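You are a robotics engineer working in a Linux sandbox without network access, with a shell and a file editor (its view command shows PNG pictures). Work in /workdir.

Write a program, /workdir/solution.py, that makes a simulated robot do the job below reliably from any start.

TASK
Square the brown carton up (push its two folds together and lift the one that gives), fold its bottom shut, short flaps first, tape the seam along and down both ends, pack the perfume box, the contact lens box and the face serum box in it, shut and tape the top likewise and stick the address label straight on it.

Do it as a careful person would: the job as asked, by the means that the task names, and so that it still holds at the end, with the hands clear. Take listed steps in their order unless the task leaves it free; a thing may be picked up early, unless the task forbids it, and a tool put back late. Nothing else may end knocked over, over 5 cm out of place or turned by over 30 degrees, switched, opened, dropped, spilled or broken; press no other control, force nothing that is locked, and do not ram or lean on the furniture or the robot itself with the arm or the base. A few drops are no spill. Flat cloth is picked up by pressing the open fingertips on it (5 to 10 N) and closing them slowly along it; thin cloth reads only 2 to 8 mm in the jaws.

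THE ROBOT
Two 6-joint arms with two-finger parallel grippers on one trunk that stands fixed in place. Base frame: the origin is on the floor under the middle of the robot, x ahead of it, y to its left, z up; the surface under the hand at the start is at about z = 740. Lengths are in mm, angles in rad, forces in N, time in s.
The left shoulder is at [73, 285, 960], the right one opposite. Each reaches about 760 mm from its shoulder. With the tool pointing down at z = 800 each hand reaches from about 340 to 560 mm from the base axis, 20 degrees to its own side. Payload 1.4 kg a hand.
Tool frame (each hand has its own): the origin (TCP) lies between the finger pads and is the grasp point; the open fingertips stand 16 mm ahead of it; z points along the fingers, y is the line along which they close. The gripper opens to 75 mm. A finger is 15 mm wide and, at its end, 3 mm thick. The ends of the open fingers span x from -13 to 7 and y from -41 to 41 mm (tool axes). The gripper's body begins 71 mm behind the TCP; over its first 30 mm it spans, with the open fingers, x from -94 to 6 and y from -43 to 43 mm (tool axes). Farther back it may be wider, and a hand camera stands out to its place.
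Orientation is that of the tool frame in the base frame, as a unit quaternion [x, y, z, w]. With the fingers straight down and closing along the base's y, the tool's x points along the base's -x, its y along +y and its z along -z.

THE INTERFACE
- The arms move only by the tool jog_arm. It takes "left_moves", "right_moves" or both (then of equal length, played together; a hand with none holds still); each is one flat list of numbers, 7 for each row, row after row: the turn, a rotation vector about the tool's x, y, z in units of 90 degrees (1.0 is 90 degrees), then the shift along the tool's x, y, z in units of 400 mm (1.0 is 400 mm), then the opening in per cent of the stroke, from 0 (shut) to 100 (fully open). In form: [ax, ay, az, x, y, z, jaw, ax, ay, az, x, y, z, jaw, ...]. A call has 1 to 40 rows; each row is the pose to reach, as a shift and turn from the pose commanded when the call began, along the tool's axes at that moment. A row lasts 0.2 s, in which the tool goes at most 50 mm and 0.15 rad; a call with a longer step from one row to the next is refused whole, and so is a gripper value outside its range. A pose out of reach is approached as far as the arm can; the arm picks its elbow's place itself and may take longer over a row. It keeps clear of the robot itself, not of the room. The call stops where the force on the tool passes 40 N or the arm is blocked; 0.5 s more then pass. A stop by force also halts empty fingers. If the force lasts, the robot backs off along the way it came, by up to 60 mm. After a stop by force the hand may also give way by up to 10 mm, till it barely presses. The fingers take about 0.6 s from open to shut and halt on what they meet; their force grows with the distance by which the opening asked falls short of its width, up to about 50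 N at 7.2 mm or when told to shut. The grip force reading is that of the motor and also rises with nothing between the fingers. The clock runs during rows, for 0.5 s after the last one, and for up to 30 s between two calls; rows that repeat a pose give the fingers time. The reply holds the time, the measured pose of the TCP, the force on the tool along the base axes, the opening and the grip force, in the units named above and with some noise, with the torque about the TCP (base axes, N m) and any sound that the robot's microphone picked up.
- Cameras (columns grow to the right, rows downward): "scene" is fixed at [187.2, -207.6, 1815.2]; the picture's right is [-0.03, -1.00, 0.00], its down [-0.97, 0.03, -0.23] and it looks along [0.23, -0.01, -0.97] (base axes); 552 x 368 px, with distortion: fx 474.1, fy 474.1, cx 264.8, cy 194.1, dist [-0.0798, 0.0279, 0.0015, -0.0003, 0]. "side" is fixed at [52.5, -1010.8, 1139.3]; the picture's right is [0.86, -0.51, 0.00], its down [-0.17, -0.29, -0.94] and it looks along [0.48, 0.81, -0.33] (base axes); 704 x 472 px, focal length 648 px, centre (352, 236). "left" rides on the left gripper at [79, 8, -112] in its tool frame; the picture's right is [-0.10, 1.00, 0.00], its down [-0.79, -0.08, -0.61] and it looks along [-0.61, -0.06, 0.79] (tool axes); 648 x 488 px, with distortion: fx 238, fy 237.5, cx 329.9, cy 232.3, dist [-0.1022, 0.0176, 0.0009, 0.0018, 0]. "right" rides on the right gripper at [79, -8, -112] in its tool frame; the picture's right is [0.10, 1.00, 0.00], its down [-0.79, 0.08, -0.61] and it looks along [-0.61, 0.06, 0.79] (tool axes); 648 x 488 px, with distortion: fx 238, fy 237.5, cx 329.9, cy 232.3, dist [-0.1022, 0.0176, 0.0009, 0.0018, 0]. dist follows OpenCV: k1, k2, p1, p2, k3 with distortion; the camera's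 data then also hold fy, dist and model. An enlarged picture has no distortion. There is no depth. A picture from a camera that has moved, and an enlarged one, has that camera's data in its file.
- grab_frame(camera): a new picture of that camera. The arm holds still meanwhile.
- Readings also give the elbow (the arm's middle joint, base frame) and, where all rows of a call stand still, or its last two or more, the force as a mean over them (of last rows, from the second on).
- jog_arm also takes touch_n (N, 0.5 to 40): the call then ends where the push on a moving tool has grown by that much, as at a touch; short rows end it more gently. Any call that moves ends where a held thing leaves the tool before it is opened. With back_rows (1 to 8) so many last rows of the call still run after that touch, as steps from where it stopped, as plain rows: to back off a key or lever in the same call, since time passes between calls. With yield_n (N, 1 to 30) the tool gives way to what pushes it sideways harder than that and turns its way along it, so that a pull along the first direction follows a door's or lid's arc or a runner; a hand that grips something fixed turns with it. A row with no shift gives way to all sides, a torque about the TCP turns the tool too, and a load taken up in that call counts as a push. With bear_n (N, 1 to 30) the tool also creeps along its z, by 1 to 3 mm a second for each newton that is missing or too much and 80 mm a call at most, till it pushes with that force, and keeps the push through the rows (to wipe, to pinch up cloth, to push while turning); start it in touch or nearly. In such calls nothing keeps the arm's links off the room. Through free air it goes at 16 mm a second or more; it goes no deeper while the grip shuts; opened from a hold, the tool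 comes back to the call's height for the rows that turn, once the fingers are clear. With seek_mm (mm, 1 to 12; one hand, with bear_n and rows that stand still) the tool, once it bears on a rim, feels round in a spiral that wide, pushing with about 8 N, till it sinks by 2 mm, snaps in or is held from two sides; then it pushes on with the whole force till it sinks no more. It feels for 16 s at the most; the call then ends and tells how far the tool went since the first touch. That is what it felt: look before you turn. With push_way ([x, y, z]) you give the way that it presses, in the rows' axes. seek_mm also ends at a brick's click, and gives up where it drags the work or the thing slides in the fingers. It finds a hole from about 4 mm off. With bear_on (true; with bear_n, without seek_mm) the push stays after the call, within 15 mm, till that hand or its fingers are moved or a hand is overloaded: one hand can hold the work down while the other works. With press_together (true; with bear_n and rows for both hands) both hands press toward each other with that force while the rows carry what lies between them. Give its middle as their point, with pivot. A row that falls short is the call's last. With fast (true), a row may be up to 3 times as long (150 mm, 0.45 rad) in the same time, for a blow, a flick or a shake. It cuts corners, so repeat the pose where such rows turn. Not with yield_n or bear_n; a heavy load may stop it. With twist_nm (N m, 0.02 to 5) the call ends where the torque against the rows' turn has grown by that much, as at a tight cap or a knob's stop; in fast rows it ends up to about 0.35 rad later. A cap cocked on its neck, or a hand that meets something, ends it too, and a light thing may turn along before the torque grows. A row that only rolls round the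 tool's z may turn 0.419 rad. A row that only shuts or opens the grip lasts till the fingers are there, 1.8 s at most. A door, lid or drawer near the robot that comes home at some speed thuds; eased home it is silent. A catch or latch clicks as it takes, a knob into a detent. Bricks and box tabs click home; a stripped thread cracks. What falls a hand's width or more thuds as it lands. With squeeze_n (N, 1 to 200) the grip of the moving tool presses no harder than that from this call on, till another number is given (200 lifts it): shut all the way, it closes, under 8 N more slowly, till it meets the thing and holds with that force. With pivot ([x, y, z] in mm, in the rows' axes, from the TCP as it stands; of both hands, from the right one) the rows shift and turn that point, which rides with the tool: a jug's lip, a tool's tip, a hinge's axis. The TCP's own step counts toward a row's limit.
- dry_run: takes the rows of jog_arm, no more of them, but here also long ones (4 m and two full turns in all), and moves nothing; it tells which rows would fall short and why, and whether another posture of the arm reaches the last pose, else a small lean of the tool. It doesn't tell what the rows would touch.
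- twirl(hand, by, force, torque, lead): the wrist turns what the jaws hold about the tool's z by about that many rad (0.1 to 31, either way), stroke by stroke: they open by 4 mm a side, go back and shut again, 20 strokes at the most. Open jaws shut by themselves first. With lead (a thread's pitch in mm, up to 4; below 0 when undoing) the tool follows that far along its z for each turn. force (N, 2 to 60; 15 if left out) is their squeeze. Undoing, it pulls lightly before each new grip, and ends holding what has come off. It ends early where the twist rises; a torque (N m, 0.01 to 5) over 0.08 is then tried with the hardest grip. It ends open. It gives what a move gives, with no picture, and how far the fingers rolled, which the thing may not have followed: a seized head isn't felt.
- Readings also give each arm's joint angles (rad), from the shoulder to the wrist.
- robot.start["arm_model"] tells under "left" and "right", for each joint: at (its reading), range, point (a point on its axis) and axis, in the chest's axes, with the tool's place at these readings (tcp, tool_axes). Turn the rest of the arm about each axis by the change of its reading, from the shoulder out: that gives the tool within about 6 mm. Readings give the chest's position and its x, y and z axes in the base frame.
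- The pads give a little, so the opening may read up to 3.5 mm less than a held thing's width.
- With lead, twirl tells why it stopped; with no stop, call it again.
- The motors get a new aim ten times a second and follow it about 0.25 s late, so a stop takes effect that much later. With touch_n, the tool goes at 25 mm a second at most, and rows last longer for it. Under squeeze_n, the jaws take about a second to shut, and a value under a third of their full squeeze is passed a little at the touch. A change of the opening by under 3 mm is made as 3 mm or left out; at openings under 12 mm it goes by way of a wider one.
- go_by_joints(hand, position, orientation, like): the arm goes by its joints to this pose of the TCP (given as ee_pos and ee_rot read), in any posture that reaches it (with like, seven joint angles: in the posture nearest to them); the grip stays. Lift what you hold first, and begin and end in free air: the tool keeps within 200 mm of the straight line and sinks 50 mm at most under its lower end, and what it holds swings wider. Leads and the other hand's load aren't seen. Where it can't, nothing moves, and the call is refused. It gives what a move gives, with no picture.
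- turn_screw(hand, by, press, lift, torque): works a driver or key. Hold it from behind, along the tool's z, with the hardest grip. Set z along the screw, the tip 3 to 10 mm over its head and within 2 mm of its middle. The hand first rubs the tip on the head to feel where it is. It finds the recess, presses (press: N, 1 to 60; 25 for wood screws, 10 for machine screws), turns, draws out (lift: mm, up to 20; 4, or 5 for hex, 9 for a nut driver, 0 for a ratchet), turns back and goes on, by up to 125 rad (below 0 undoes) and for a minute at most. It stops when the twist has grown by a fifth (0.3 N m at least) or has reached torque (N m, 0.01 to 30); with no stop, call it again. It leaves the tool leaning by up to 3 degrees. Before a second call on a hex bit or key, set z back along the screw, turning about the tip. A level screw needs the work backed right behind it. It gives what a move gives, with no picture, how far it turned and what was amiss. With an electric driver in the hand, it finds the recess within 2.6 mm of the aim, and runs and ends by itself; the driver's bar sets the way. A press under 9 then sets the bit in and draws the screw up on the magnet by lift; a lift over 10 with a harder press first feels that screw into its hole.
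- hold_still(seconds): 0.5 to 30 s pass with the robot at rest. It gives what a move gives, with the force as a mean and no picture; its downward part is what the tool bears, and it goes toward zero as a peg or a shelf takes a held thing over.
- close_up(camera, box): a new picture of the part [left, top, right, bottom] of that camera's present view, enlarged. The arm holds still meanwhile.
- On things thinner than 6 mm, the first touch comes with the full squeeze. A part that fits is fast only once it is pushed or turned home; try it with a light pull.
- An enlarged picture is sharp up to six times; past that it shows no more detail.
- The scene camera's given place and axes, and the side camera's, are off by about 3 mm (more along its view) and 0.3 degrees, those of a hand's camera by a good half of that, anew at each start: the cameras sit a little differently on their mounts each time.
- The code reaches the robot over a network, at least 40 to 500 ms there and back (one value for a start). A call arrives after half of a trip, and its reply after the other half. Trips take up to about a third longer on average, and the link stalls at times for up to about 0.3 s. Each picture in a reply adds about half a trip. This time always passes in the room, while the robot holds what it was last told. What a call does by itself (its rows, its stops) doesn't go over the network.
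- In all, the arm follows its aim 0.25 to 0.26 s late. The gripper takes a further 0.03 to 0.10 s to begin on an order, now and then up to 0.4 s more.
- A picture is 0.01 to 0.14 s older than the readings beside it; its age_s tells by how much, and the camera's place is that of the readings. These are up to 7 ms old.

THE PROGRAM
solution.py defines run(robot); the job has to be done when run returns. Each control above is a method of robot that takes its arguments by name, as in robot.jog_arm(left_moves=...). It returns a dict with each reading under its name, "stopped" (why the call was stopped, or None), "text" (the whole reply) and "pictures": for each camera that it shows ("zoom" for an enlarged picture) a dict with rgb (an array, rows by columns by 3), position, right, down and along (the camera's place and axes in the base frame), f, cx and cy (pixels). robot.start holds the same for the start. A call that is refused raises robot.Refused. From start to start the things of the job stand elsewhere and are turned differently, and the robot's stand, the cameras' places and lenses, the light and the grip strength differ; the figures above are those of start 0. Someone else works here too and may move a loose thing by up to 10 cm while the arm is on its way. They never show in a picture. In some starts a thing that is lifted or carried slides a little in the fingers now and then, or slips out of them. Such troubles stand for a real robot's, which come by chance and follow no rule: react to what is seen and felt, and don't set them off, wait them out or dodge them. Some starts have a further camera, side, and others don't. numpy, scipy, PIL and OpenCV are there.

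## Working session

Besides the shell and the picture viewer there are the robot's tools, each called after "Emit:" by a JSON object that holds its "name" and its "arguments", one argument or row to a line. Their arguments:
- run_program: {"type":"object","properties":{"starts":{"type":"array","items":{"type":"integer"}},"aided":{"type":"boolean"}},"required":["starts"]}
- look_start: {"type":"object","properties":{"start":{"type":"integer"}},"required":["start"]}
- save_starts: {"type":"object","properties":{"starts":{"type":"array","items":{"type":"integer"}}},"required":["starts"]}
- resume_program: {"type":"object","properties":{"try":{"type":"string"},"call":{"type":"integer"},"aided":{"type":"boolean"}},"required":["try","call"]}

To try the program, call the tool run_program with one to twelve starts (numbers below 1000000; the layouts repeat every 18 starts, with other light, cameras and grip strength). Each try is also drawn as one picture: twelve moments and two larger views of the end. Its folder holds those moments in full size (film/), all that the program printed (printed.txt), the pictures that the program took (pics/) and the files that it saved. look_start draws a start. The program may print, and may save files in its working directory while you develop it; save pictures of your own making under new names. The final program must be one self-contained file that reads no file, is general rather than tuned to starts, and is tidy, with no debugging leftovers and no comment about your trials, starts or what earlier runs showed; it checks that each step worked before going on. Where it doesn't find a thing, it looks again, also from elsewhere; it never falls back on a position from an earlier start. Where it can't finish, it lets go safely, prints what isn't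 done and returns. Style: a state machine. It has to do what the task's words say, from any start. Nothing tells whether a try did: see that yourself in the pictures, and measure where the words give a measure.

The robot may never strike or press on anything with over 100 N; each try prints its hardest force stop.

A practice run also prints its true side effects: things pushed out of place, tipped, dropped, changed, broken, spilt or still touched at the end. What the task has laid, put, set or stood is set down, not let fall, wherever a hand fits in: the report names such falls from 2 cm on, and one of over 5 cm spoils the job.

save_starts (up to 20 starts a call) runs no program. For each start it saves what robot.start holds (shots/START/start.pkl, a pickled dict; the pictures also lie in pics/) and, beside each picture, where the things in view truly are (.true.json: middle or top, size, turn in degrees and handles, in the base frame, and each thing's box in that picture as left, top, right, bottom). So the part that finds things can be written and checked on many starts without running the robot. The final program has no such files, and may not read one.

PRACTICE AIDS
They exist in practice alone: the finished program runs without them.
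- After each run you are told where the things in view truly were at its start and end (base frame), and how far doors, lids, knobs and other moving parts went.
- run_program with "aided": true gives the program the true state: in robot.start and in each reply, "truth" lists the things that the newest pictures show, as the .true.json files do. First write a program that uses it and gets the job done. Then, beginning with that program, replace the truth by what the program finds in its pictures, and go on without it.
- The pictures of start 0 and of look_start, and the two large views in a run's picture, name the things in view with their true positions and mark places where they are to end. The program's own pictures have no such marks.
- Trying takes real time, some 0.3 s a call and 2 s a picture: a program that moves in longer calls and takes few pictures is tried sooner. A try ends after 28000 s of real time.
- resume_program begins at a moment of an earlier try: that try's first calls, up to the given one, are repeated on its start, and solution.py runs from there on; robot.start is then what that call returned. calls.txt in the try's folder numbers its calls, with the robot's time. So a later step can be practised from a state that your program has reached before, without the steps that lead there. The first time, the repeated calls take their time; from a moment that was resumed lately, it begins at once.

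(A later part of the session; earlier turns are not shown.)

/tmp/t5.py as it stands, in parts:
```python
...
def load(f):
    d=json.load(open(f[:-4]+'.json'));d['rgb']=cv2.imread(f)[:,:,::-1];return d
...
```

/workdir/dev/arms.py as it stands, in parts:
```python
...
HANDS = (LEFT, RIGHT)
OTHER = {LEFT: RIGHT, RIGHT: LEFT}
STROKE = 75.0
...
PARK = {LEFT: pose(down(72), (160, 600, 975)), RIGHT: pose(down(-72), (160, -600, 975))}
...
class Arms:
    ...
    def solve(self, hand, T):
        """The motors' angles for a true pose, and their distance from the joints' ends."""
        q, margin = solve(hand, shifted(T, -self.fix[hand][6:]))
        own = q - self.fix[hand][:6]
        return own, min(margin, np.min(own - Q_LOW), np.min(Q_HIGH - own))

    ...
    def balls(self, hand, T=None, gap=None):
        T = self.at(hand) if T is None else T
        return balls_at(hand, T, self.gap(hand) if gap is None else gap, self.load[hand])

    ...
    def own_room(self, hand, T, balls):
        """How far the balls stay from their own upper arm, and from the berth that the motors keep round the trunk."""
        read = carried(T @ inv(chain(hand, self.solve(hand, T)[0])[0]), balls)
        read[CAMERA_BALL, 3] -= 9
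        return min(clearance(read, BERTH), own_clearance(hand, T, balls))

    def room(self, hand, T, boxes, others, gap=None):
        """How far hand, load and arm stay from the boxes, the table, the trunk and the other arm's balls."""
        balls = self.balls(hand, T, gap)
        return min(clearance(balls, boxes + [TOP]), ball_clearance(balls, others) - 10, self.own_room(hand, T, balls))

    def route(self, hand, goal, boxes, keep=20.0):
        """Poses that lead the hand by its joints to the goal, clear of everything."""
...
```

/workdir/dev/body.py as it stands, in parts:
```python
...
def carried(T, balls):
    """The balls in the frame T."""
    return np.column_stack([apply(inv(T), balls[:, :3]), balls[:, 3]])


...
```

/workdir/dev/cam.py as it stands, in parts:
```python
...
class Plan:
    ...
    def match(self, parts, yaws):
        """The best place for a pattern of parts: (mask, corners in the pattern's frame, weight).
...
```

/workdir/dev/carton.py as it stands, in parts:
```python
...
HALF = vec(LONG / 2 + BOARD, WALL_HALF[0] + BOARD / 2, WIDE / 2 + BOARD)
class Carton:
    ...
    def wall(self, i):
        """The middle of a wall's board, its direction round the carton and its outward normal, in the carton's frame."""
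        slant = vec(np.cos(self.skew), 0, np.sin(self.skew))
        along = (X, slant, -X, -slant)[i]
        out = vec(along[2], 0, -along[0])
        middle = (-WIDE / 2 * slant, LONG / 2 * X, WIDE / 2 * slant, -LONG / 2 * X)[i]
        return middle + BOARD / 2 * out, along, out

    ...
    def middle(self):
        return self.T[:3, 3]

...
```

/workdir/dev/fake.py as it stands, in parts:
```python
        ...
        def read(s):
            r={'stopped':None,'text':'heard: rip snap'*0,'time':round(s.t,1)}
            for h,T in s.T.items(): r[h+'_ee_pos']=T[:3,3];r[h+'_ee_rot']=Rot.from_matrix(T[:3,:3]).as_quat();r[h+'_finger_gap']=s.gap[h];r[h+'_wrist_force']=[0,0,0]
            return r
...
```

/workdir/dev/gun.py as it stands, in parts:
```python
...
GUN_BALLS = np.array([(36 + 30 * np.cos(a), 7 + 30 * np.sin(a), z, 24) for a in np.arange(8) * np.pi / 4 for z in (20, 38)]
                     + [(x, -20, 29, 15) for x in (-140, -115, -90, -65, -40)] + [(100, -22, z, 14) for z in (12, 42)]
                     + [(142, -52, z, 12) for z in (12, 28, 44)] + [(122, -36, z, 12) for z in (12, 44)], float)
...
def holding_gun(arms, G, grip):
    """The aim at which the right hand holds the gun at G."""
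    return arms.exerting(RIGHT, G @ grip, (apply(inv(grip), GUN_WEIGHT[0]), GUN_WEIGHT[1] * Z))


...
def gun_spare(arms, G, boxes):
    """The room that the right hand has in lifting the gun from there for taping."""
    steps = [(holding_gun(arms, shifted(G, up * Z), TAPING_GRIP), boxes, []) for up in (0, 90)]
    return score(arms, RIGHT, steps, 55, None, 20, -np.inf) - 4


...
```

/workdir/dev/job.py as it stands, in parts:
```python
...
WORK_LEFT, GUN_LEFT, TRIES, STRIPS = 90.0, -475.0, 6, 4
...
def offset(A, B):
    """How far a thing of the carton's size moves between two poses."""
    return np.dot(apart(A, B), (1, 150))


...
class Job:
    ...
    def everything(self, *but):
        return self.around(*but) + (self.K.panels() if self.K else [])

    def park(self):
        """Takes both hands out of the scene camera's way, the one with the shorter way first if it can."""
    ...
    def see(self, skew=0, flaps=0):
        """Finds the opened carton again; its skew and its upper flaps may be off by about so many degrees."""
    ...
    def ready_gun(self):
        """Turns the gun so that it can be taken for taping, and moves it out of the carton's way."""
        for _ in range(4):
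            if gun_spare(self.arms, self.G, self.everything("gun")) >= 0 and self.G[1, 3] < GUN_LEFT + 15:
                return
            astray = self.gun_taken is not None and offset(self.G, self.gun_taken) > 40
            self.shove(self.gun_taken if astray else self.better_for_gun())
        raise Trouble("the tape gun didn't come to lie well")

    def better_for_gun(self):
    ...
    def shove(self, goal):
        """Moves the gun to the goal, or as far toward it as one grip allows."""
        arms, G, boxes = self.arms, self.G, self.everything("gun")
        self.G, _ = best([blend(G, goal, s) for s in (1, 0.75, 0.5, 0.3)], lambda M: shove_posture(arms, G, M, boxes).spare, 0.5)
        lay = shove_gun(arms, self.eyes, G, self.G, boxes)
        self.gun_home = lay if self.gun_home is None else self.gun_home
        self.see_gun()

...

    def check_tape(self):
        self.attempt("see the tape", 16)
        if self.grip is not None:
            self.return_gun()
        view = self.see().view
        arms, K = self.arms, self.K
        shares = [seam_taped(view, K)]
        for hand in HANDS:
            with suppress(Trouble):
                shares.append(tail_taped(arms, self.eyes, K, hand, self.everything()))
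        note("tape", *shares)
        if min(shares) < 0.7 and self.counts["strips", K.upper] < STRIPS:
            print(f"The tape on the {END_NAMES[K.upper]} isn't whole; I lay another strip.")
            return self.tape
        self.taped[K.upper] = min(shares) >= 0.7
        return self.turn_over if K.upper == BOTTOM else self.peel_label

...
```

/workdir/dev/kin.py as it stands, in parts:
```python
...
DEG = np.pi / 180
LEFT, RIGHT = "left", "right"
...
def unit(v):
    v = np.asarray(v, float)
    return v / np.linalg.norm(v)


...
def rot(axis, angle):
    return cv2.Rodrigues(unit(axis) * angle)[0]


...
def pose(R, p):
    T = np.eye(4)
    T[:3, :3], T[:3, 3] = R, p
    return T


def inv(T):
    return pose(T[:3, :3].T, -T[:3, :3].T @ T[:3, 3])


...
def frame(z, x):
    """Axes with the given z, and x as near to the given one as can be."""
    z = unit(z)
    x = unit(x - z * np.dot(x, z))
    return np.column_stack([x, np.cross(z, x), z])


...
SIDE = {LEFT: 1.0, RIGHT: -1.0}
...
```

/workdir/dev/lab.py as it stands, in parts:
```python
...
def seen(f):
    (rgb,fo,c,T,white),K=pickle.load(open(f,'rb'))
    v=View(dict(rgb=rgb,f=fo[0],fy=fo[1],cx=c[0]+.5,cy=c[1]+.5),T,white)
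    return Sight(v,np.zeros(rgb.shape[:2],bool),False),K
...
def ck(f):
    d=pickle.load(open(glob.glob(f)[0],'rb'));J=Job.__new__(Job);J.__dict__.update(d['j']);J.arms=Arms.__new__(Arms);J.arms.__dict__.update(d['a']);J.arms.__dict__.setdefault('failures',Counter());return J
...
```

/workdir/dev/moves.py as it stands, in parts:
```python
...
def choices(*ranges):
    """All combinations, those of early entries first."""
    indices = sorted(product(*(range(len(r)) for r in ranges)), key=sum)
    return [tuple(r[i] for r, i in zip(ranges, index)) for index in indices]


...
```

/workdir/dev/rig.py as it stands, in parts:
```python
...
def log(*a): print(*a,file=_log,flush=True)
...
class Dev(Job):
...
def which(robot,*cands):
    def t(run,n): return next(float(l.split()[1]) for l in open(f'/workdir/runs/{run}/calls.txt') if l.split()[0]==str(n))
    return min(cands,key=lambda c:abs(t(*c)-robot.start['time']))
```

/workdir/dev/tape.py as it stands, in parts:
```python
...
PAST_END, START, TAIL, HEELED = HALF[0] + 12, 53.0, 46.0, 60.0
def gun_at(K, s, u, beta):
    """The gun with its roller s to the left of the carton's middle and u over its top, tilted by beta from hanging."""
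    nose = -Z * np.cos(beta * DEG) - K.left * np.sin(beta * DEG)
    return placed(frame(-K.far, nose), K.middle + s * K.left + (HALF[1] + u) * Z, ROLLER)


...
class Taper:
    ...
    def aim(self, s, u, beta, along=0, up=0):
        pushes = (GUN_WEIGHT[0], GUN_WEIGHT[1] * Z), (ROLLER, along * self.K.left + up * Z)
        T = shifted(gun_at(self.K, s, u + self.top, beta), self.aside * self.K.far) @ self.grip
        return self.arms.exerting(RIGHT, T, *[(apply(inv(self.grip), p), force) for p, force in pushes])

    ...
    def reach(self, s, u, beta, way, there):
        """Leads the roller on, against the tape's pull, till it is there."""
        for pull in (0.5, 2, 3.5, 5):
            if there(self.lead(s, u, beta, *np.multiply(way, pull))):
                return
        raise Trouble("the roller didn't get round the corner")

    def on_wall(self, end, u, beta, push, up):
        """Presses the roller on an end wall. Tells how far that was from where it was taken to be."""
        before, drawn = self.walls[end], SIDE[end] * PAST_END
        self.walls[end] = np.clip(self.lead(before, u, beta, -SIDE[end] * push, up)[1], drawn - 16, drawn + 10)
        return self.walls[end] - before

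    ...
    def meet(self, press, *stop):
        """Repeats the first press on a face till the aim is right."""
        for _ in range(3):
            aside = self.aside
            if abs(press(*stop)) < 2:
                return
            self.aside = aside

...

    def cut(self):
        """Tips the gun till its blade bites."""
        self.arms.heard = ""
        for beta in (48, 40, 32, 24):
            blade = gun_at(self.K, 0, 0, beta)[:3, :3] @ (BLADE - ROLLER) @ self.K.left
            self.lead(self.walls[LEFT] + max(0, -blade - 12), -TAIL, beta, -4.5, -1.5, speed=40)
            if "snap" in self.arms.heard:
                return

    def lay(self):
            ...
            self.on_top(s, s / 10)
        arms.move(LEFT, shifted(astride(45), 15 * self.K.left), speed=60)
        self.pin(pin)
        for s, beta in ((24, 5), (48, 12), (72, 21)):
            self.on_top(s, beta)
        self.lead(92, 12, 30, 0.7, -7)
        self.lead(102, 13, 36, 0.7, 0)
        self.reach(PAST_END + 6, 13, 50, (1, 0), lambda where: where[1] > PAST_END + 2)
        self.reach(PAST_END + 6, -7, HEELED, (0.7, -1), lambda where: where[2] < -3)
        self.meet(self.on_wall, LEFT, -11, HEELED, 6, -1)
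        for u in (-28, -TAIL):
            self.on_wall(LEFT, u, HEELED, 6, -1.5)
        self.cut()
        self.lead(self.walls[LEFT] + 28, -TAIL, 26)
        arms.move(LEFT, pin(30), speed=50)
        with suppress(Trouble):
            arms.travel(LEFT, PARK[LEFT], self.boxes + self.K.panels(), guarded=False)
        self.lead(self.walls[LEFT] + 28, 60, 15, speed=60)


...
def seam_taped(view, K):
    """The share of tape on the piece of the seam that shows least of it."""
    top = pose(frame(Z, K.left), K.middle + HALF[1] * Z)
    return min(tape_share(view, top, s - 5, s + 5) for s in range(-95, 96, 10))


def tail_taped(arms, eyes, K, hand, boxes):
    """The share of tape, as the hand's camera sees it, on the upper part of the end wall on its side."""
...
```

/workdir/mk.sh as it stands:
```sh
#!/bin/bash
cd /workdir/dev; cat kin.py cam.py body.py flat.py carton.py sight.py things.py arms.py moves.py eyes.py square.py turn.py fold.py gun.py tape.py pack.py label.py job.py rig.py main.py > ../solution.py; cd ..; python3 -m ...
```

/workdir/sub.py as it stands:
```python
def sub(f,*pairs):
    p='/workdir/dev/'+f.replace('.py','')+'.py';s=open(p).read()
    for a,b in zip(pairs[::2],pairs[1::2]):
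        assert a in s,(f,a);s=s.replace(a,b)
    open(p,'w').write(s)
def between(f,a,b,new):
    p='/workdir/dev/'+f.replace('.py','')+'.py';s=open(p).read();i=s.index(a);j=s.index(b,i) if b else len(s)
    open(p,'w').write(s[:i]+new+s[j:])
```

View /tmp/a.png

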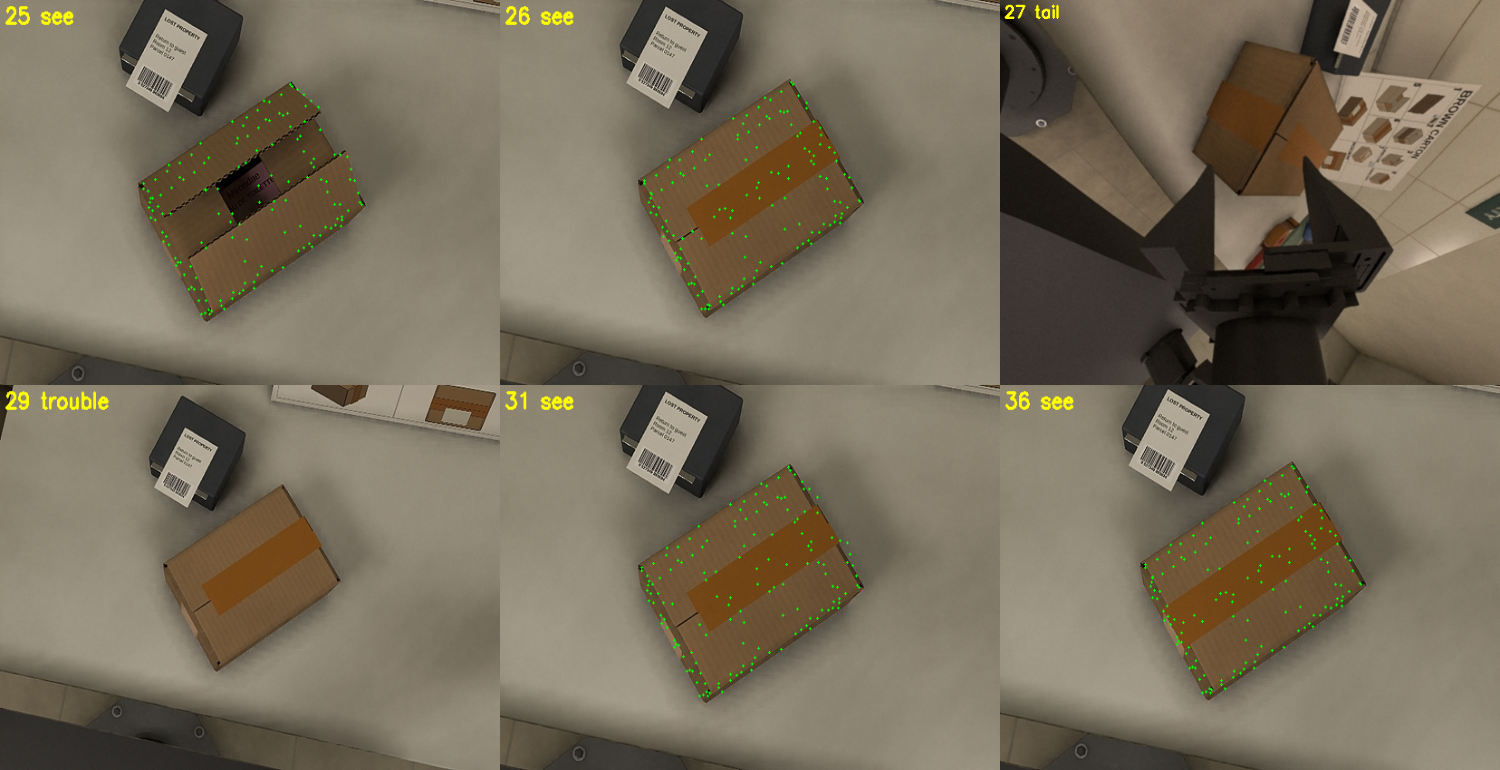

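```bash
cd /workdir && cat > strips.py <<'E'
import glob,re,sys
for d in sorted(sum((glob.glob(f'runs/{r}_*') for r in sys.argv[1:]),[])):
    cur=None;ev=''
    for l in open(d+'/log.txt'):
        if l.startswith('  . flat [') and 'yaw' not in l and l.count('[')==2: cur=[];ev=''
        elif cur is not None:
            if re.match(r'  \.(rip|snap)',l): ev+=''.join('r' if w=='rip' else 'S' for w in re.findall('rip|snap',l))
            elif l.startswith('  . roller'):
                n=[float(x) for x in re.findall(r'-?\d+\.?\d*',l[10:].split(']')[0])]
                got=[float(x) for x in re.findall(r'-?\d+\.?\d*',l.split('[')[2].split(']')[0])]
                tag=f'{got[1]:.0f}' if n[1]>0 else f'u{got[2]:.0f}'
                if ev or 70<n[0]<110: cur.append(f'{tag}{ev}')
                ev=''
            elif l.startswith(('  . tape ','!! tape')):
                print(d[5:8],d[-4:],' '.join(cur),'|',l.strip()[2:22]);cur=None
E
python3 strips.py 097
```

```text
097 3996 u-51r u-38r u-8r -91r -89r -58r -42r -18r 1r 26r 50r 75rr 93r 106 u-10r u-30r u-48r u-47S | tape 1.0 1.0 1.0
097 3996 u-51r u-40r u-9r -90r -76r -57r -38r -20r 2r 26r 51r 72r 93rr 108 u-11r u-30r u-48rSr u-46S | tape 1.0 1.0 1.0
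097 3997 u-50r u-40r u-8r -110r -72r -54r -37r -20r -2r 26r 50r 74rr 90 106r u-10r u-30r u-48r u-48S | tape 1.0 1.0
097 3997 u-50r u-38r u-23r -113r -74r -56r -38r -20r -2r 26rr 47r 73r 91r 105r u-11r u-30r u-48r u-48Sr 146S | tape 1.0 1.0 1.0
097 3999 u-51r u-22r u-8r -110r -86r -54r -38r -20r -0rr 27r 50r 75rr 92r 106 u-10r u-28r u-46r u-48S | tape 1.0 1.0 1.0
097 3999 u-52r u-53Sr u-39Sr u-10r -89r -59r -40r -20rr -0r 26r 49r 74rr 92r 107 u-13r u-31r u-49r u-47S | tape 1.0 1.0 1.0
097 4000 u-52r u-39r u-20r u-7r -76r -57r -38r -20r -0r 22r 46r 73rr 90r 102 u-3r u-21r u-40r u-38S | tape 1.0 1.0
097 4000 u-54r u-41r u-25r -117r -78r -59r -40rr -21r -2r 23r 46r 73rr 91r 100 u-7r u-25r u-44r u-42S | tape 1.0 1.0 1.0
097 4001 u-52r u-40r u-7r -92r -77r -60r -40r -19r -1r 26rr 49r 73r 90r 106 u-10r u-29r u-48r u-46S | tape 1.0 1.0 1.0
097 4001 u-52r u-39r u-6r -118r -77r -59r -39r -19r 1rr 27rr 50r 74r 92r 106 u-13r u-29r u-47r u-45S | tape 1.0 1.0 1.0
097 4002 u-51r u-38r u-8r -120r -79r -61r -41r -22r -2r 27r 49r 70r 90r 106 u-12r u-29r u-46r u-47S | tape 1.0 1.0 1.0
097 4002 u-52rSr u-39Sr u-23r u-7r -89r -77r -59r -41r -21r -2r 27r 49r 72r 89r 105 u-12r u-31r u-48r u-46S | tape 1.0 1.0 1.0
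097 4005 u-51r u-23r u-8r -112r -72r -54r -37r -20r -1r 27r 51r 73r 88r 104 |  tape an arm fell sh
097 4005 u-52r u-39r u-8r -92r -78r -60r -40r -19r 0rr 25r 51r 72rr 90 104r u15r u19S u12 u11 u11 u10 u10 u11rr 120r | tape 1.0 0.46 1.0
097 4005 u-52r u-23r u-7r -90r -78r -58r -39r -20r -1r 26rr 50r 74rr 90r 105 |  tape an arm fell sh
097 4005 u-52r u-39r u-8r -88r -76r -58r -40r -18r 0r 26rr 51r 73rr 89 104 u-1r u-24r u-43r u-38S | tape 1.0 1.0 1.0
097 4005 u-54r u-40Sr u-23r u-7r -90r -78r -60r -40r -20r -1r 26rr 50r 72r 92r 104 |  tape an arm fell sh
097 4005 u-53rSr u-40Sr u-23r u-8r -90r -78r -58r -40r -21r 0r 26rr 52r 73r 90r 104 u-8r u-22r u-39S | tape 1.0 0.86 1.0
097 4008 u-49r u-22r u-7r -86r -70r -18r 25r 50r 74rr 92r 108 u-9r u-28r u-48r u-46 u-46S | tape 1.0 1.0 1.0
097 4008 u-52rSr u-53SrSr u-39Sr u-7r -115r -75r -58r -40r -20r 1r 27r 51r 73rr 92r 107 u-11r u-30r u-48r u-46S | tape 1.0 1.0 1.0
097 4009 u-53r u-39r u-22r -119r -80r -60r -40r -21rr -0r 26r 51r 71r 91rr 104 u-11r u-28r u-48r u-45S | tape 1.0 1.0 1.0
097 4009 u-53r u-39r u-22r u-4r -92r -62r -42r -22r -1r 26r 51r 71r 89r 106r u-12r u-30r u-49r u-46S | tape 1.0 1.0 1.0
097 4010 u-52r u-39r u-7r -119r -79r -60r -39r -19rr 1r 28r 51r 76rr 93r 105 u-14r u-29r u-48r u-46S | tape 1.0 1.0 1.0
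097 4010 u-52r u-40r u-7r -89r -60r -40r -20r 1rr 28r 52r 74rr 93r 106 u-12r u-30r u-49r u-46S | tape 1.0 1.0 1.0
097 4012 u-51r u-23r u-8r -110r -71r -56r -37r -18r 0r 27rr 52r 73r 91r 104 u-12r u-28r u-45r u-45S | tape 1.0 1.0 1.0
097 4012 u-51rSrSr u-39Sr u-24r u-8r -86r -59r -40r -20r -0r 26rr 49r 72r 92r 102r u-12r u-27r u-46r u-44S | tape 1.0 1.0 1.0
097 4013 u-51r u-39r u-8r -89r -75r -58r -38r -20r -1r 25rr 49r 74r 91r 105 u-13r u-30r u-49r u-47S | tape 1.0 1.0 1.0
097 4013 u-51r u-53Sr u-39Sr u-9r -90r -74r -58r -39r -20r -0r 26r 48r 74r 90 104 u-32Sr u-49rSr u-48S | tape 0.14 1.0 1.0
097 4013 u-54r u-40Sr u-25r u-8r -75r -57r -39r -20r -0r 26r 51r 74r 92 107 132r u-49r u-48Sr 145S | tape 1.0 1.0 1.0
```

```bash
cd /workdir && cat dev/lab.py | head -50 && cat dev/body.py | sed -n 1,63p && cat > /tmp/e.py <<'E'
exec(open('dev/lab.py').read())
import glob
for f in sorted(glob.glob('runs/09[57]_*/check_tape_*.ck')):
    J=ck(f);K=J.K;A=J.arms
    if J.grip is None: continue
    A.load[RIGHT]=carried(J.grip,GUN_BALLS)
    log=open(f.rsplit('/',1)[0]+'/log.txt').read();n=int(f.split('_')[-1][:-3])
    import re
    hits=[int(m) for m in re.findall(r"TEXT\[(\d+)\] right hand out of reach.*robot's body",log) if n-32<int(m)<n]
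    r=[]
    for b in (60,52):
        T=holding_gun(A,gun_at(K,PAST_END+2,-6,b),J.grip)
        r.append(round(A.own_room(RIGHT,T,A.balls(RIGHT,T,22))))
    print(f[5:8],f[14:18],K.middle[:2].round(),round(K.yaw),r,len(hits))
E
python3 /tmp/e.py
```

```text
"""offline: all modules, ideal arms"""
import os,sys,types,numpy as np
os.makedirs('/tmp/fake',exist_ok=True);_d=os.getcwd();os.chdir('/tmp/fake')
_src=open('/workdir/solution.py').read()
exec(compile(_src,'solution.py','exec'),globals());os.chdir(_d)
import pickle,json,glob
class _R: start=pickle.load(open('/workdir/shots/8/start.pkl','rb'))
a=Arms(_R())
def truth(i):
    T={}
    for f in glob.glob(f'/workdir/shots/{i}/pics/*.true.json'):
        for t in json.load(open(f))['things']: T[t['name']]=t
    return T
def seen(f):
    (rgb,fo,c,T,white),K=pickle.load(open(f,'rb'))
    v=View(dict(rgb=rgb,f=fo[0],fy=fo[1],cx=c[0]+.5,cy=c[1]+.5),T,white)
    return Sight(v,np.zeros(rgb.shape[:2],bool),False),K
def tile(ims,n,w=500):
    ims=[cv2.resize(i if i.ndim==3 else np.dstack([i]*3),(w,w*3//4),interpolation=cv2.INTER_AREA) for i in ims]
    ims+=[np.zeros_like(ims[0])]*(-len(ims)%n)
    cv2.imwrite('/tmp/a.png',np.vstack([np.hstack(ims[i:i+n]) for i in range(0,len(ims),n)])[:,:,::-1])
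def ck(f):
    d=pickle.load(open(glob.glob(f)[0],'rb'));J=Job.__new__(Job);J.__dict__.update(d['j']);J.arms=Arms.__new__(Arms);J.arms.__dict__.update(d['a']);J.arms.__dict__.setdefault('failures',Counter());return J
def why(arms,hand,steps,gap,others=None):
    for n,(T,avoid,touch) in enumerate(steps):
        q,m=arms.solve(hand,T);b=arms.balls(hand,T,gap);depth=(b[:,:3]-T[:3,3])@T[:3,2]+b[:,3];hind=(depth<-12)|(np.arange(len(b))>=2*len(FINGER))
        def w(bs,bx):
            if not bx: return '-'
            D=np.array([box_distance(*x,bs) for x in bx]);i,j=np.unravel_index(D.argmin(),D.shape);return f'{D.min():.0f}(box{i},ball{j})'
        print(' ',n,f'reach {m/DEG*2-6:.0f} j{np.minimum(q-Q_LOW,Q_HIGH-q).argmin()}','avoid',w(b,avoid),'touch',w(b[hind],touch+[TOP]),f'own {arms.own_room(hand,T,b):.0f}','' if others is None else round(ball_clearance(b,others)-10))
_choose=choose
def explain(f):
    global choose
    def c(arms,hand,at,options,steps,gap,enough,others=None):
        p=_choose(arms,hand,at,options,steps,gap,enough,others);print(hand,p.at and p.at.args,round(p.spare,1));p.at and why(arms,hand,steps(p.at),gap,others);return p
    choose=c
    try: return f()
    finally: choose=_choose
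def pic(f):
    d=json.load(open(f+'.json'));d['rgb']=cv2.imread(f+'.png')[:,:,::-1];return d
def handview(run,f,gap):
    d=pickle.load(open(sorted(glob.glob(run+'/*.ck'),key=lambda f:int(f[:-3].split('_')[-1]))[-1],'rb'));A=Arms.__new__(Arms);A.__dict__.update(d['a'])
    h=f.split('_')[-1];mount=d['e']['mount'][h];D=pic(f);raw=View(D,white=np.ones(3)).T@inv(mount);T=A.true(h,raw)
    v=View(D,T@mount);v.mount=mount;v.hidden=own_hand(v,gap);return v,T
def picsat(run,n,k=1,cam=None):
    """the last k pictures (of a camera) taken up to call n"""
    calls=[l.split() for l in open(run+'/calls.txt') if l[0].isdigit()]
    m=sum(1 for c in calls if int(c[0])<=n and c[-1] in('grab_frame','close_up'))
    fs=[f[:-4] for f in sorted(glob.glob(run+'/pics/*.png'),key=lambda f:int(f.split('/')[-1].split('_')[0])) if not f.split('/')[-1].startswith('000')]
    return [f for f in fs[:m] if cam is None or f.endswith(cam)][-k:]

# ---------------------------------------------------------------- shapes and clearance

TABLE = 740.0
TIP = vec(0, 0, 16)
# Balls (x, y, z, radius) in the tool frame; a finger's y counts from its inner face.
FINGER = np.array([
    (3, 1.5, 14, 2), (-6, 1.5, 14, 2), (2, 3, 0, 4), (-10, 3, 4, 3), (-21, 3, -2, 3), (0, 6, -15, 6), (-17, 5, -16, 6),
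    (-34, 4, -16, 4), (-2, 9, -32, 8), (-22, 8, -33, 9), (-48, 5, -31, 5), (-3, 17, -50, 9), (-25, 12, -50, 11),
    (-48, 8, -49, 9), (-66, 5, -43, 6), (-82, 4, -50, 6), (-98, 3, -53, 6)], float)
PALM = np.array(
    [(x, y, -74, 13) for x in (-6, -31, -57, -83) for y in (-31, 0, 31)]
    + [(-44, 0, z, 31) for z in (-95, -118, -142, -166)] + [(-84, 0, -96, 16)]
    + [(x, 0, -122, 8) for x in (-5, 15, 35, 55)] + [(85, 0, -120, 23)], float)
CAMERA_BALL = 2 * len(FINGER) + len(PALM) - 1


def carried(T, balls):
    """The balls in the frame T."""
    return np.column_stack([apply(inv(T), balls[:, :3]), balls[:, 3]])


def hand_balls(gap):
    one = FINGER + vec(0, gap / 2, 0, 0)
    return np.vstack([one, one * vec(1, -1, 1, 1), PALM])


def arm_balls(hand, q):
    _, p, axes = chain(hand, q)
    away = SIDE[hand] * axes[4]
    balls = [np.r_[p[4] + 38 * away, 32], np.r_[p[4] + 66 * away, 37], np.r_[(p[3] + p[4]) / 2 + 30 * away, 32], np.r_[p[3], 42]]
    forearm = [np.r_[p[2] + s * (p[3] - p[2]), 36] for s in (0.2, 0.4, 0.6, 0.8)]
    return np.array(balls + forearm + [np.r_[p[2] + side * axes[2], 42] for side in (-20, 20)])


def balls_at(hand, T, gap, load=None):
    """The balls of hand, load and arm with the tool at T, in the base frame."""
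    b = hand_balls(gap) if load is None else np.vstack([hand_balls(gap), load])
    return np.vstack([np.column_stack([apply(T, b[:, :3]), b[:, 3]]), arm_balls(hand, solve(hand, T)[0])])


def box_distance(T, half, balls):
    d = np.abs((balls[:, :3] - T[:3, 3]) @ T[:3, :3]) - half
    return np.linalg.norm(np.maximum(d, 0), axis=1) + np.minimum(d.max(1), 0) - balls[:, 3]


def clearance(balls, boxes):
    return min([box_distance(T, half, balls).min() for T, half in boxes], default=999.0)


def ball_clearance(a, b):
    return (np.linalg.norm(a[:, None, :3] - b[None, :, :3], axis=2) - a[:, None, 3] - b[None, :, 3]).min()


def own_clearance(hand, T, balls):
    """How far the hand and wrist stay from their own upper arm."""
    _, p, _ = chain(hand, solve(hand, T)[0])
    return ball_clearance(balls[:-6], np.array([np.r_[p[1] + s * (p[2] - p[1]), 36] for s in (0, 0.2, 0.4, 0.6)]))


def block(x, y, yaw, size, foot=TABLE):
    """An upright box as (pose of its middle, half sizes)."""
    return pose(rot(Z, yaw), (x, y, foot + size[2] / 2)), np.array(size, float) / 2
095 3007 [ 424. -138.] 42 [53, 71] 0
095 3007 [ 424. -138.] 42 [52, 70] 0
095 3009 [ 381. -142.] 42 [-1, 17] 0
095 3009 [ 381. -142.] 47 [-14, 7] 1
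095 3009 [ 386. -141.] 48 [-8, 12] 1
095 3010 [ 364. -140.] 39 [-1, 15] 0
095 3010 [ 363. -138.] 38 [0, 15] 0
095 3010 [ 361. -141.] 38 [-5, 10] 1
095 3012 [ 364. -142.] 40 [15, 31] 0
095 3012 [ 364. -143.] 38 [20, 33] 0
095 3015 [ 363. -144.] 38 [-7, 11] 1
095 3017 [ 363. -142.] 39 [-7, 9] 1
095 3017 [ 362. -142.] 38 [-7, 9] 1
095 3018 [ 406. -170.] 40 [32, 50] 0
095 3018 [ 403. -141.] 39 [24, 41] 0
095 3019 [ 365. -142.] 40 [5, 18] 0
095 3021 [ 363. -142.] 39 [0, 16] 0
095 3021 [ 362. -141.] 37 [5, 19] 0
095 3023 [ 383. -138.] 43 [-6, 13] 0
095 3023 [ 382. -198.] 41 [-8, 11] 0
097 3996 [ 382. -198.] 42 [12, 31] 0
097 3996 [ 382. -171.] 43 [8, 27] 0
097 3997 [ 385. -143.] 43 [25, 44] 0
097 3997 [ 422. -142.] 41 [51, 68] 0
097 3999 [ 400. -141.] 42 [19, 38] 0
097 3999 [ 402. -140.] 47 [10, 31] 0
097 4000 [ 363. -235.] 39 [-19, 7] 1
097 4000 [ 364. -236.] 38 [-15, 7] 1
097 4001 [ 384. -140.] 43 [9, 26] 0
097 4001 [ 404. -111.] 38 [37, 50] 0
097 4002 [ 365. -141.] 39 [21, 35] 0
097 4002 [ 365. -142.] 37 [23, 36] 0
097 4005 [ 363. -144.] 38 [-9, 8] 1
097 4005 [ 364. -138.] 38 [-8, 7] 2
097 4005 [ 365. -141.] 39 [-10, 7] 1
097 4008 [ 383. -173.] 40 [11, 29] 0
097 4008 [ 382. -140.] 37 [15, 28] 0
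097 4009 [ 363. -138.] 38 [15, 29] 0
097 4009 [ 362. -141.] 38 [13, 28] 0
097 4010 [ 385. -172.] 39 [-2, 15] 0
097 4010 [ 381. -143.] 37 [-1, 16] 0
097 4012 [ 364. -143.] 38 [-1, 16] 1
097 4012 [ 362. -143.] 37 [-1, 12] 1
097 4013 [ 399. -139.] 42 [20, 39] 0
097 4013 [ 402. -142.] 42 [23, 42] 0
097 4013 [ 401. -141.] 42 [23, 42] 0
```

```bash
cd /workdir && cat > /tmp/e.py <<'E'
exec(open('dev/lab.py').read())
import glob
for s in ('3997','4000'):
    f=sorted(glob.glob(f'runs/097_start{s}/check_tape_*.ck'),key=lambda f:int(f[:-3].split('_')[-1]))[0]
    J=ck(f);K=J.K;A=J.arms;A.load[RIGHT]=None
    d=pickle.load(open(f,'rb'));mount=d['e']['mount']
    g=sorted(glob.glob(f'runs/097_start{s}/turn_over_*.ck'),key=lambda f:int(f[:-3].split('_')[-1]))[0]
    J=ck(g);K=J.K;A=J.arms
    print(s,K.middle,K.yaw,[A.aim(h)[:3,3].round() for h in HANDS])
    hand=RIGHT;own=SIDE[hand]*K.left
    point=K.middle+HALF[0]*own+(HALF[1]-20)*Z;way=-own-0.8*Z;boxes=J.everything()
    others=A.balls(LEFT);n=0
    tilts = [np.eye(3)] + [rot(axis, a * DEG) for a in (15, 30) for axis in (-Y, X, -X, Y)]
    for tilt, distance, yaw in choices(tilts, (200,240,170), sorted(range(-180, 180, 20), key=abs)):
        sight = tilt @ unit(way)
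        T = pose(frame(sight, rot(Z, yaw * DEG + 0.01) @ -Y) @ rot(X, -0.3), point - sight * distance) @ inv(mount[hand])
        if A.solve(hand, T)[1] > 0.1 and A.room(hand, T, boxes, others, STROKE) > 25:
            try: A.route(hand,T,boxes);r='ok'
            except Trouble as t: r=t
            print(T[:3,3].round(),distance,yaw,r);n+=1
            if n>3:break
E
python3 /tmp/e.py; grep -B6 -m1 "\. tape " runs/097_start3997/log.txt | cut -c1-200;  grep -B6 -m1 "\. tape " runs/097_start4000/log.txt | cut -c1-200
```

```text
3997 [ 387.9 -141.1  867.2] 46.30000011459155 [array([246., -54., 938.]), array([ 160., -600.,  975.])]
4000 [ 362.  -226.5  867.2] 41.00000011459157 [array([ 230., -129.,  942.]), array([ 160., -600.,  975.])]
  .snap
  . roller [112 -46  40  -4  -2] [ -0.1 112.5 -48.4] -3 1
  . roller [140 -46  26] [  0.2 139.1 -45.4] -3 1
  . roller [140  60  15] [  3.6 138.8  62.3] -3 -1
check_tape n=422 t=685 cpu=52
  . seen 388 -141 S yaw 46 skew 90 [90 90 90 90] 0.84
  . tape 1.0 1.0
  .snap
  . roller [117 -46  40  -4  -2] [  0.8 118.8 -38.5] -2 0
  . roller [145 -46  26] [  1.4 144.4 -35.1] -2 0
  . roller [145  60  15] [ -3.6 138.8  68.9] -2 1
check_tape n=424 t=724 cpu=62
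  . seen 362 -226 S yaw 41 skew 90 [90 90 90 90] 0.89
  . tape 1.0 1.0
```

```bash
cd /workdir && cat > /tmp/e.py <<'E'
exec(open('dev/lab.py').read())
import glob
for g in sorted(glob.glob(f'runs/097_start*/check_tape_*.ck')):
    J=ck(g);K=J.K;A=J.arms;A.load[RIGHT]=None;mount=pickle.load(open(g,'rb'))['e']['mount']
    out=[]
    for hand in HANDS:
      own=SIDE[hand]*K.left
      point=K.middle+HALF[0]*own+(HALF[1]-20)*Z;way=-own-0.8*Z;boxes=J.everything()
      others=A.balls(OTHER[hand],PARK[OTHER[hand]],75);n=0
      tilts = [np.eye(3)] + [rot(axis, a * DEG) for a in (15, 30) for axis in (-Y, X, -X, Y)]
      for tilt, distance, yaw in choices(tilts, (200,240,170), sorted(range(-180, 180, 20), key=abs)):
        sight = tilt @ unit(way)
        T = pose(frame(sight, rot(Z, yaw * DEG + 0.01) @ -Y) @ rot(X, -0.3), point - sight * distance) @ inv(mount[hand])
        if A.solve(hand, T)[1] > 0.1 and A.room(hand, T, boxes, others, STROKE) > 25: n+=1
      out.append(n)
    print(g[14:18],K.middle[:2].round(),round(K.yaw),out,end=' ; ')
E
python3 /tmp/e.py
```

```text
3996 [ 382. -198.] 42 [172, 2] ; 3996 [ 382. -171.] 43 [114, 5] ; 3997 [ 385. -143.] 43 [186, 1] ; 3997 [ 422. -142.] 41 [159, 3] ; 3999 [ 400. -141.] 42 [185, 1] ; 3999 [ 402. -140.] 47 [124, 3] ; 4000 [ 363. -235.] 39 [159, 0] ; 4000 [ 364. -236.] 38 [108, 3] ; 4001 [ 384. -140.] 43 [189, 1] ; 4001 [ 404. -111.] 38 [146, 7] ; 4002 [ 365. -141.] 39 [194, 2] ; 4002 [ 365. -142.] 37 [129, 7] ; 4005 [ 363. -144.] 38 [122, 10] ; 4005 [ 364. -138.] 38 [188, 5] ; 4005 [ 365. -141.] 39 [187, 5] ; 4008 [ 383. -173.] 40 [184, 2] ; 4008 [ 382. -140.] 37 [138, 12] ; 4009 [ 363. -138.] 38 [189, 4] ; 4009 [ 362. -141.] 38 [126, 10] ; 4010 [ 385. -172.] 39 [184, 2] ; 4010 [ 381. -143.] 37 [129, 9] ; 4012 [ 364. -143.]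 38 [186, 5] ; 4012 [ 362. -143.] 37 [123, 13] ; 4013 [ 399. -139.] 42 [137, 4] ; 4013 [ 402. -142.] 42 [178, 1] ; 4013 [ 401. -141.] 42 [138, 3] ; 
```

```bash
cd /workdir && sed -i 's/tilts = \[np.eye(3)\] + \[rot(axis, a \* DEG) for a in (15, 30) for axis in (-Y, X, -X, Y)\]/tilts = [np.eye(3)] + [rot(axis, a * DEG) for a in (15, 30) for axis in (-Y, X, -X, Y)] + [rot(Z, a * DEG) for a in (-35, 35, -50, 50)]/' /tmp/e.py && python3 /tmp/e.py
```

```text
3996 [ 382. -198.] 42 [234, 7] ; 3996 [ 382. -171.] 43 [179, 15] ; 3997 [ 385. -143.] 43 [252, 7] ; 3997 [ 422. -142.] 41 [229, 13] ; 3999 [ 400. -141.] 42 [252, 7] ; 3999 [ 402. -140.] 47 [189, 12] ; 4000 [ 363. -235.] 39 [221, 3] ; 4000 [ 364. -236.] 38 [167, 12] ; 4001 [ 384. -140.] 43 [258, 7] ; 4001 [ 404. -111.] 38 [214, 24] ; 4002 [ 365. -141.] 39 [266, 11] ; 4002 [ 365. -142.] 37 [196, 21] ; 4005 [ 363. -144.] 38 [186, 27] ; 4005 [ 364. -138.] 38 [257, 16] ; 4005 [ 365. -141.] 39 [255, 16] ; 4008 [ 383. -173.] 40 [249, 11] ; 4008 [ 382. -140.] 37 [206, 31] ; 4009 [ 363. -138.] 38 [261, 15] ; 4009 [ 362. -141.] 38 [190, 25] ; 4010 [ 385. -172.] 39 [251, 10] ; 4010 [ 381. -143.] 37 [192, 23] ; 4012 [ 364. -143.] 38 [256, 16] ; 4012 [ 362. -143.] 37 [187, 29] ; 4013 [ 399. -139.] 42 [201, 18] ; 4013 [ 402. -142.] 42 [241, 7] ; 4013 [ 401. -141.] 42 [202, 16] ; 
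```

```bash
cd /workdir && cat > /tmp/e.py <<'E'
from sub import *
sub('eyes','''for a in (15, 30) for axis in (-Y, X, -X, Y)]
''','''for a in (15, 30) for axis in (-Y, X, -X, Y)]
        tilts += [rot(Z, a * DEG) for a in (-35, 35, -50, 50)]
''')
sub('tape','''    def cut(self):''','''    def heel(self, s, u):
        """How far the gun can be tipped back there before the hand comes too near the trunk."""
        aims = ((beta, self.aim(s, u, beta, 0, -2)) for beta in (HEELED, 57, 54))
        return next((beta for beta, T in aims if self.arms.own_room(RIGHT, T, self.arms.balls(RIGHT, T)) > 5), 52)

    def cut(self):''',
'''        self.reach(PAST_END + 6, -7, HEELED, (0.7, -1), lambda where: where[2] < -3)
        self.meet(self.on_wall, LEFT, -11, HEELED, 6, -1)
        for u in (-28, -TAIL):
            self.on_wall(LEFT, u, HEELED, 6, -1.5)
''','''        self.reach(PAST_END + 6, -7, self.heel(PAST_END + 6, -7), (0.7, -1), lambda where: where[2] < -3)
        self.meet(self.on_wall, LEFT, -11, self.heel(PAST_END, -11), 6, -1)
        for u in (-28, -TAIL):
            self.on_wall(LEFT, u, self.heel(self.walls[LEFT], u), 6, -1.5)
''')
sub('job','''            if gun_spare(self.arms, self.G, self.everything("gun")) >= 0 and self.G[1, 3] < GUN_LEFT + 15:
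                return
            astray = self.gun_taken is not None and offset(self.G, self.gun_taken) > 40
            self.shove(self.gun_taken if astray else self.better_for_gun())
''','''            away = np.inf if self.gun_taken is None else offset(self.G, self.gun_taken)
            if gun_spare(self.arms, self.G, self.everything("gun")) >= (-4 if away < 15 else 0) and self.G[1, 3] < GUN_LEFT + 15:
                return
            if away < 40:
                self.gun_taken = None
            self.shove(self.better_for_gun() if self.gun_taken is None else self.gun_taken)
''',
'''        view = self.see().view
        arms, K = self.arms, self.K
        shares = [seam_taped(view, K)]
        for hand in HANDS:
            with suppress(Trouble):
                shares.append(tail_taped(arms, self.eyes, K, hand, self.everything()))
''','''        view = self.see().view
        K = self.K
        shares = [seam_taped(view, K), *[share for hand in HANDS for share in self.see_tail(hand)]]
''',
'''    def check_tape(self):''','''    def see_tail(self, hand):
        """The share of tape on the end wall at that hand's side, in a list that is empty if the wall can't be seen."""
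        for _ in range(2):
            with suppress(Trouble):
                return [tail_taped(self.arms, self.eyes, self.K, hand, self.everything())]
            self.park()
        print(f"I couldn't get a look at the tape on the {hand} end wall.")
        return []

    def check_tape(self):''')
E
PYTHONPATH=. python3 /tmp/e.py && ./mk.sh && sed -n '/def ready_gun/,/def better/p' dev/job.py; ls runs/097_start4005/*.ck runs/097_start4000/*.ck | xargs -n1 basename | grep -E "tape|fold_longs" | tr '\n' ' '; grep -n "^tape\|^fold_longs\|^check" runs/097_start400[05]/log.txt
```

```text
    def ready_gun(self):
        """Turns the gun so that it can be taken for taping, and moves it out of the carton's way."""
        for _ in range(4):
            away = np.inf if self.gun_taken is None else offset(self.G, self.gun_taken)
            if gun_spare(self.arms, self.G, self.everything("gun")) >= (-4 if away < 15 else 0) and self.G[1, 3] < GUN_LEFT + 15:
                return
            if away < 40:
                self.gun_taken = None
            self.shove(self.better_for_gun() if self.gun_taken is None else self.gun_taken)
        raise Trouble("the tape gun didn't come to lie well")

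    def better_for_gun(self):
check_tape_424.ck check_tape_939.ck fold_longs_283.ck fold_longs_305.ck fold_longs_800.ck fold_longs_822.ck check_tape_1438.ck check_tape_553.ck check_tape_795.ck fold_longs_1202.ck fold_longs_1224.ck fold_longs_281.ck fold_longs_303.ck tape_1339.ck tape_432.ck tape_568.ck tape_694.ck runs/097_start4000/log.txt:72:fold_longs n=283 t=504 cpu=49
runs/097_start4000/log.txt:83:fold_longs n=305 t=551 cpu=52
runs/097_start4000/log.txt:140:check_tape n=424 t=724 cpu=62
runs/097_start4000/log.txt:249:fold_longs n=800 t=1428 cpu=156
runs/097_start4000/log.txt:260:fold_longs n=822 t=1477 cpu=159
runs/097_start4000/log.txt:316:check_tape n=939 t=1647 cpu=169
runs/097_start4005/log.txt:76:fold_longs n=281 t=480 cpu=52
runs/097_start4005/log.txt:87:fold_longs n=303 t=526 cpu=55
runs/097_start4005/log.txt:140:tape n=432 t=700 cpu=70
runs/097_start4005/log.txt:199:check_tape n=553 t=866 cpu=80
runs/097_start4005/log.txt:203:tape n=568 t=904 cpu=84
runs/097_start4005/log.txt:256:tape n=694 t=1085 cpu=99
runs/097_start4005/log.txt:311:check_tape n=795 t=1212 cpu=104
runs/097_start4005/log.txt:411:fold_longs n=1202 t=1951 cpu=181
runs/097_start4005/log.txt:422:fold_longs n=1224 t=1995 cpu=184
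runs/097_start4005/log.txt:472:tape n=1339 t=2167 cpu=195
runs/097_start4005/log.txt:526:check_tape n=1438 t=2290 cpu=201
```

```bash
cd /workdir && sed -i 's/(-4 if away < 15 else 0)/(-4 if away < 25 else 0)/' dev/job.py && cat > dev/main.py <<'E'
def run(robot):
    Dev(robot,'turn_over',which(robot,('097_start4005',303),('097_start4000',305))).run()
E
./mk.sh && echo built
```

```text
built
```

Emit:
{"name": "resume_program", "arguments": {
  "try": "097_start4005",
  "call": 303
}}

```text
start 4005: the program ran to its end; ended at 717 s after 127 calls; force stops 0; side effects: none; picture: runs/098_start4005/film.png
truly, at the start (base frame, mm): brown carton middle [379.0, -207.0, 742.0], turned -80.0 degrees; perfume box middle [392.0, 32.0, 758.0], turned -9.0 degrees; brown carton inside top [335.0, -214.0, 818.0], turned -80.0 degrees; contact lens box middle [308.0, 148.0, 753.0], turned 18.0 degrees; face serum box middle [498.0, 141.0, 757.0], turned -77.0 degrees; address label middle [508.0, -18.0, 815.0], turned -83.0 degrees; brown carton left bottom flap middle [290.0, -192.0, 748.0], turned to 0.0 degrees (shut 90.0, open 0.0); brown carton front bottom flap middle [292.0, -222.0, 742.0], turned to 0.0 degrees (shut 90.0, open 0.0); brown carton left wall middle [374.0, -177.0, 748.0], turned to 2.0 degrees (shut 90.0, open 0.0); brown carton back bottom flap middle [317.0, -370.0, 751.0], turned to 0.0 degrees (shut 90.0, open 0.0); brown carton back wall middle [405.0, -354.0, 751.0], turned to 178.0 degrees (shut 90.0, open 0.0); brown carton right bottom flap middle [327.0, -398.0, 744.0], turned to -0.0 degrees (shut 90.0, open 0.0); brown carton left top flap middle [458.0, -162.0, 748.0], turned to 0.0 degrees (shut 90.0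, open 0.0); label feeder middle [541.0, -13.0, 777.0], turned -83.0 degrees; brown carton right wall middle [410.0, -384.0, 744.0], turned to 2.0 degrees (shut 90.0, open 0.0); brown carton front top flap middle [467.0, -191.0, 742.0], turned to 0.0 degrees (shut 90.0, open 0.0)
truly, at the end (base frame, mm): brown carton middle [305.0, -185.0, 866.0], turned -48.0 degrees; perfume box middle [380.0, 256.0, 758.0], turned 1.0 degrees; brown carton inside top [361.0, -133.0, 911.0], turned -48.0 degrees; contact lens box middle [308.0, 148.0, 753.0], turned 18.0 degrees; face serum box middle [498.0, 141.0, 757.0], turned -77.0 degrees; address label middle [508.0, -18.0, 815.0], turned -83.0 degrees; brown carton right bottom flap middle [409.0, -184.0, 913.0], turned to 90.4 degrees (shut 90.0, open 0.0); brown carton left wall middle [290.0, -55.0, 866.0], turned to 88.7 degrees (shut 90.0, open 0.0); brown carton left bottom flap middle [316.0, -84.0, 913.0], turned to 90.0 degrees (shut 90.0, open 0.0); brown carton right wall middle [434.0, -213.0, 866.0], turned to 88.7 degrees (shut 90.0, open 0.0); brown carton front bottom flap middle [333.0, -159.0, 917.0], turned to 90.3 degrees (shut 90.0, open 0.0); brown carton back bottom flap middle [392.0, -109.0, 917.0], turned to 90.3 degrees (shut 90.0, open 0.0); brown carton left top flap middle [290.0, -55.0, 782.0], turned to -0.0 degrees (shut 90.0, open 0.0); brown carton back wall middle [420.0, -84.0, 866.0], turned to 91.3 degrees (shut 90.0, open 0.0); brown carton right top flap middle [434.0, -213.0, 782.0], turned to 0.0 degrees (shut 90.0, open 0.0); brown carton front top flap middle [305.0, -184.0, 778.0], turned to 0.3 degrees (shut 90.0, open 0.0)
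truly, parts that move: brown carton left bottom flap turns from 90 (shut) to 0 (open) degrees: 0 at the start, 0 to 138 on the way, 90 at the end; brown carton front bottom flap turns from 90 (shut) to 0 (open) degrees: 0 at the start, -25.6 to 90.3 on the way, 90.3 at the end; brown carton left wall turns from 90 (shut) to 0 (open) degrees: 2 at the start, 2 to 135 on the way, 88.7 at the end; brown carton back bottom flap turns from 90 (shut) to 0 (open) degrees: 0 at the start, -16.7 to 90.3 on the way, 90.3 at the end; brown carton back wall turns from 90 (shut) to 0 (open) degrees: 178 at the start, 45 to 178 on the way, 91.3 at the end; brown carton right bottom flap turns from 90 (shut) to 0 (open) degrees: -0 at the start, -0 to 149.7 on the way, 90.4 at the end; brown carton left top flap turns from 90 (shut) to 0 (open) degrees: 0 at the start, 0 to 0 on the way, -0 at the end; brown carton right wall turns from 90 (shut) to 0 (open) degrees: 2 at the start, 2 to 135 on the way, 88.7 at the end
```

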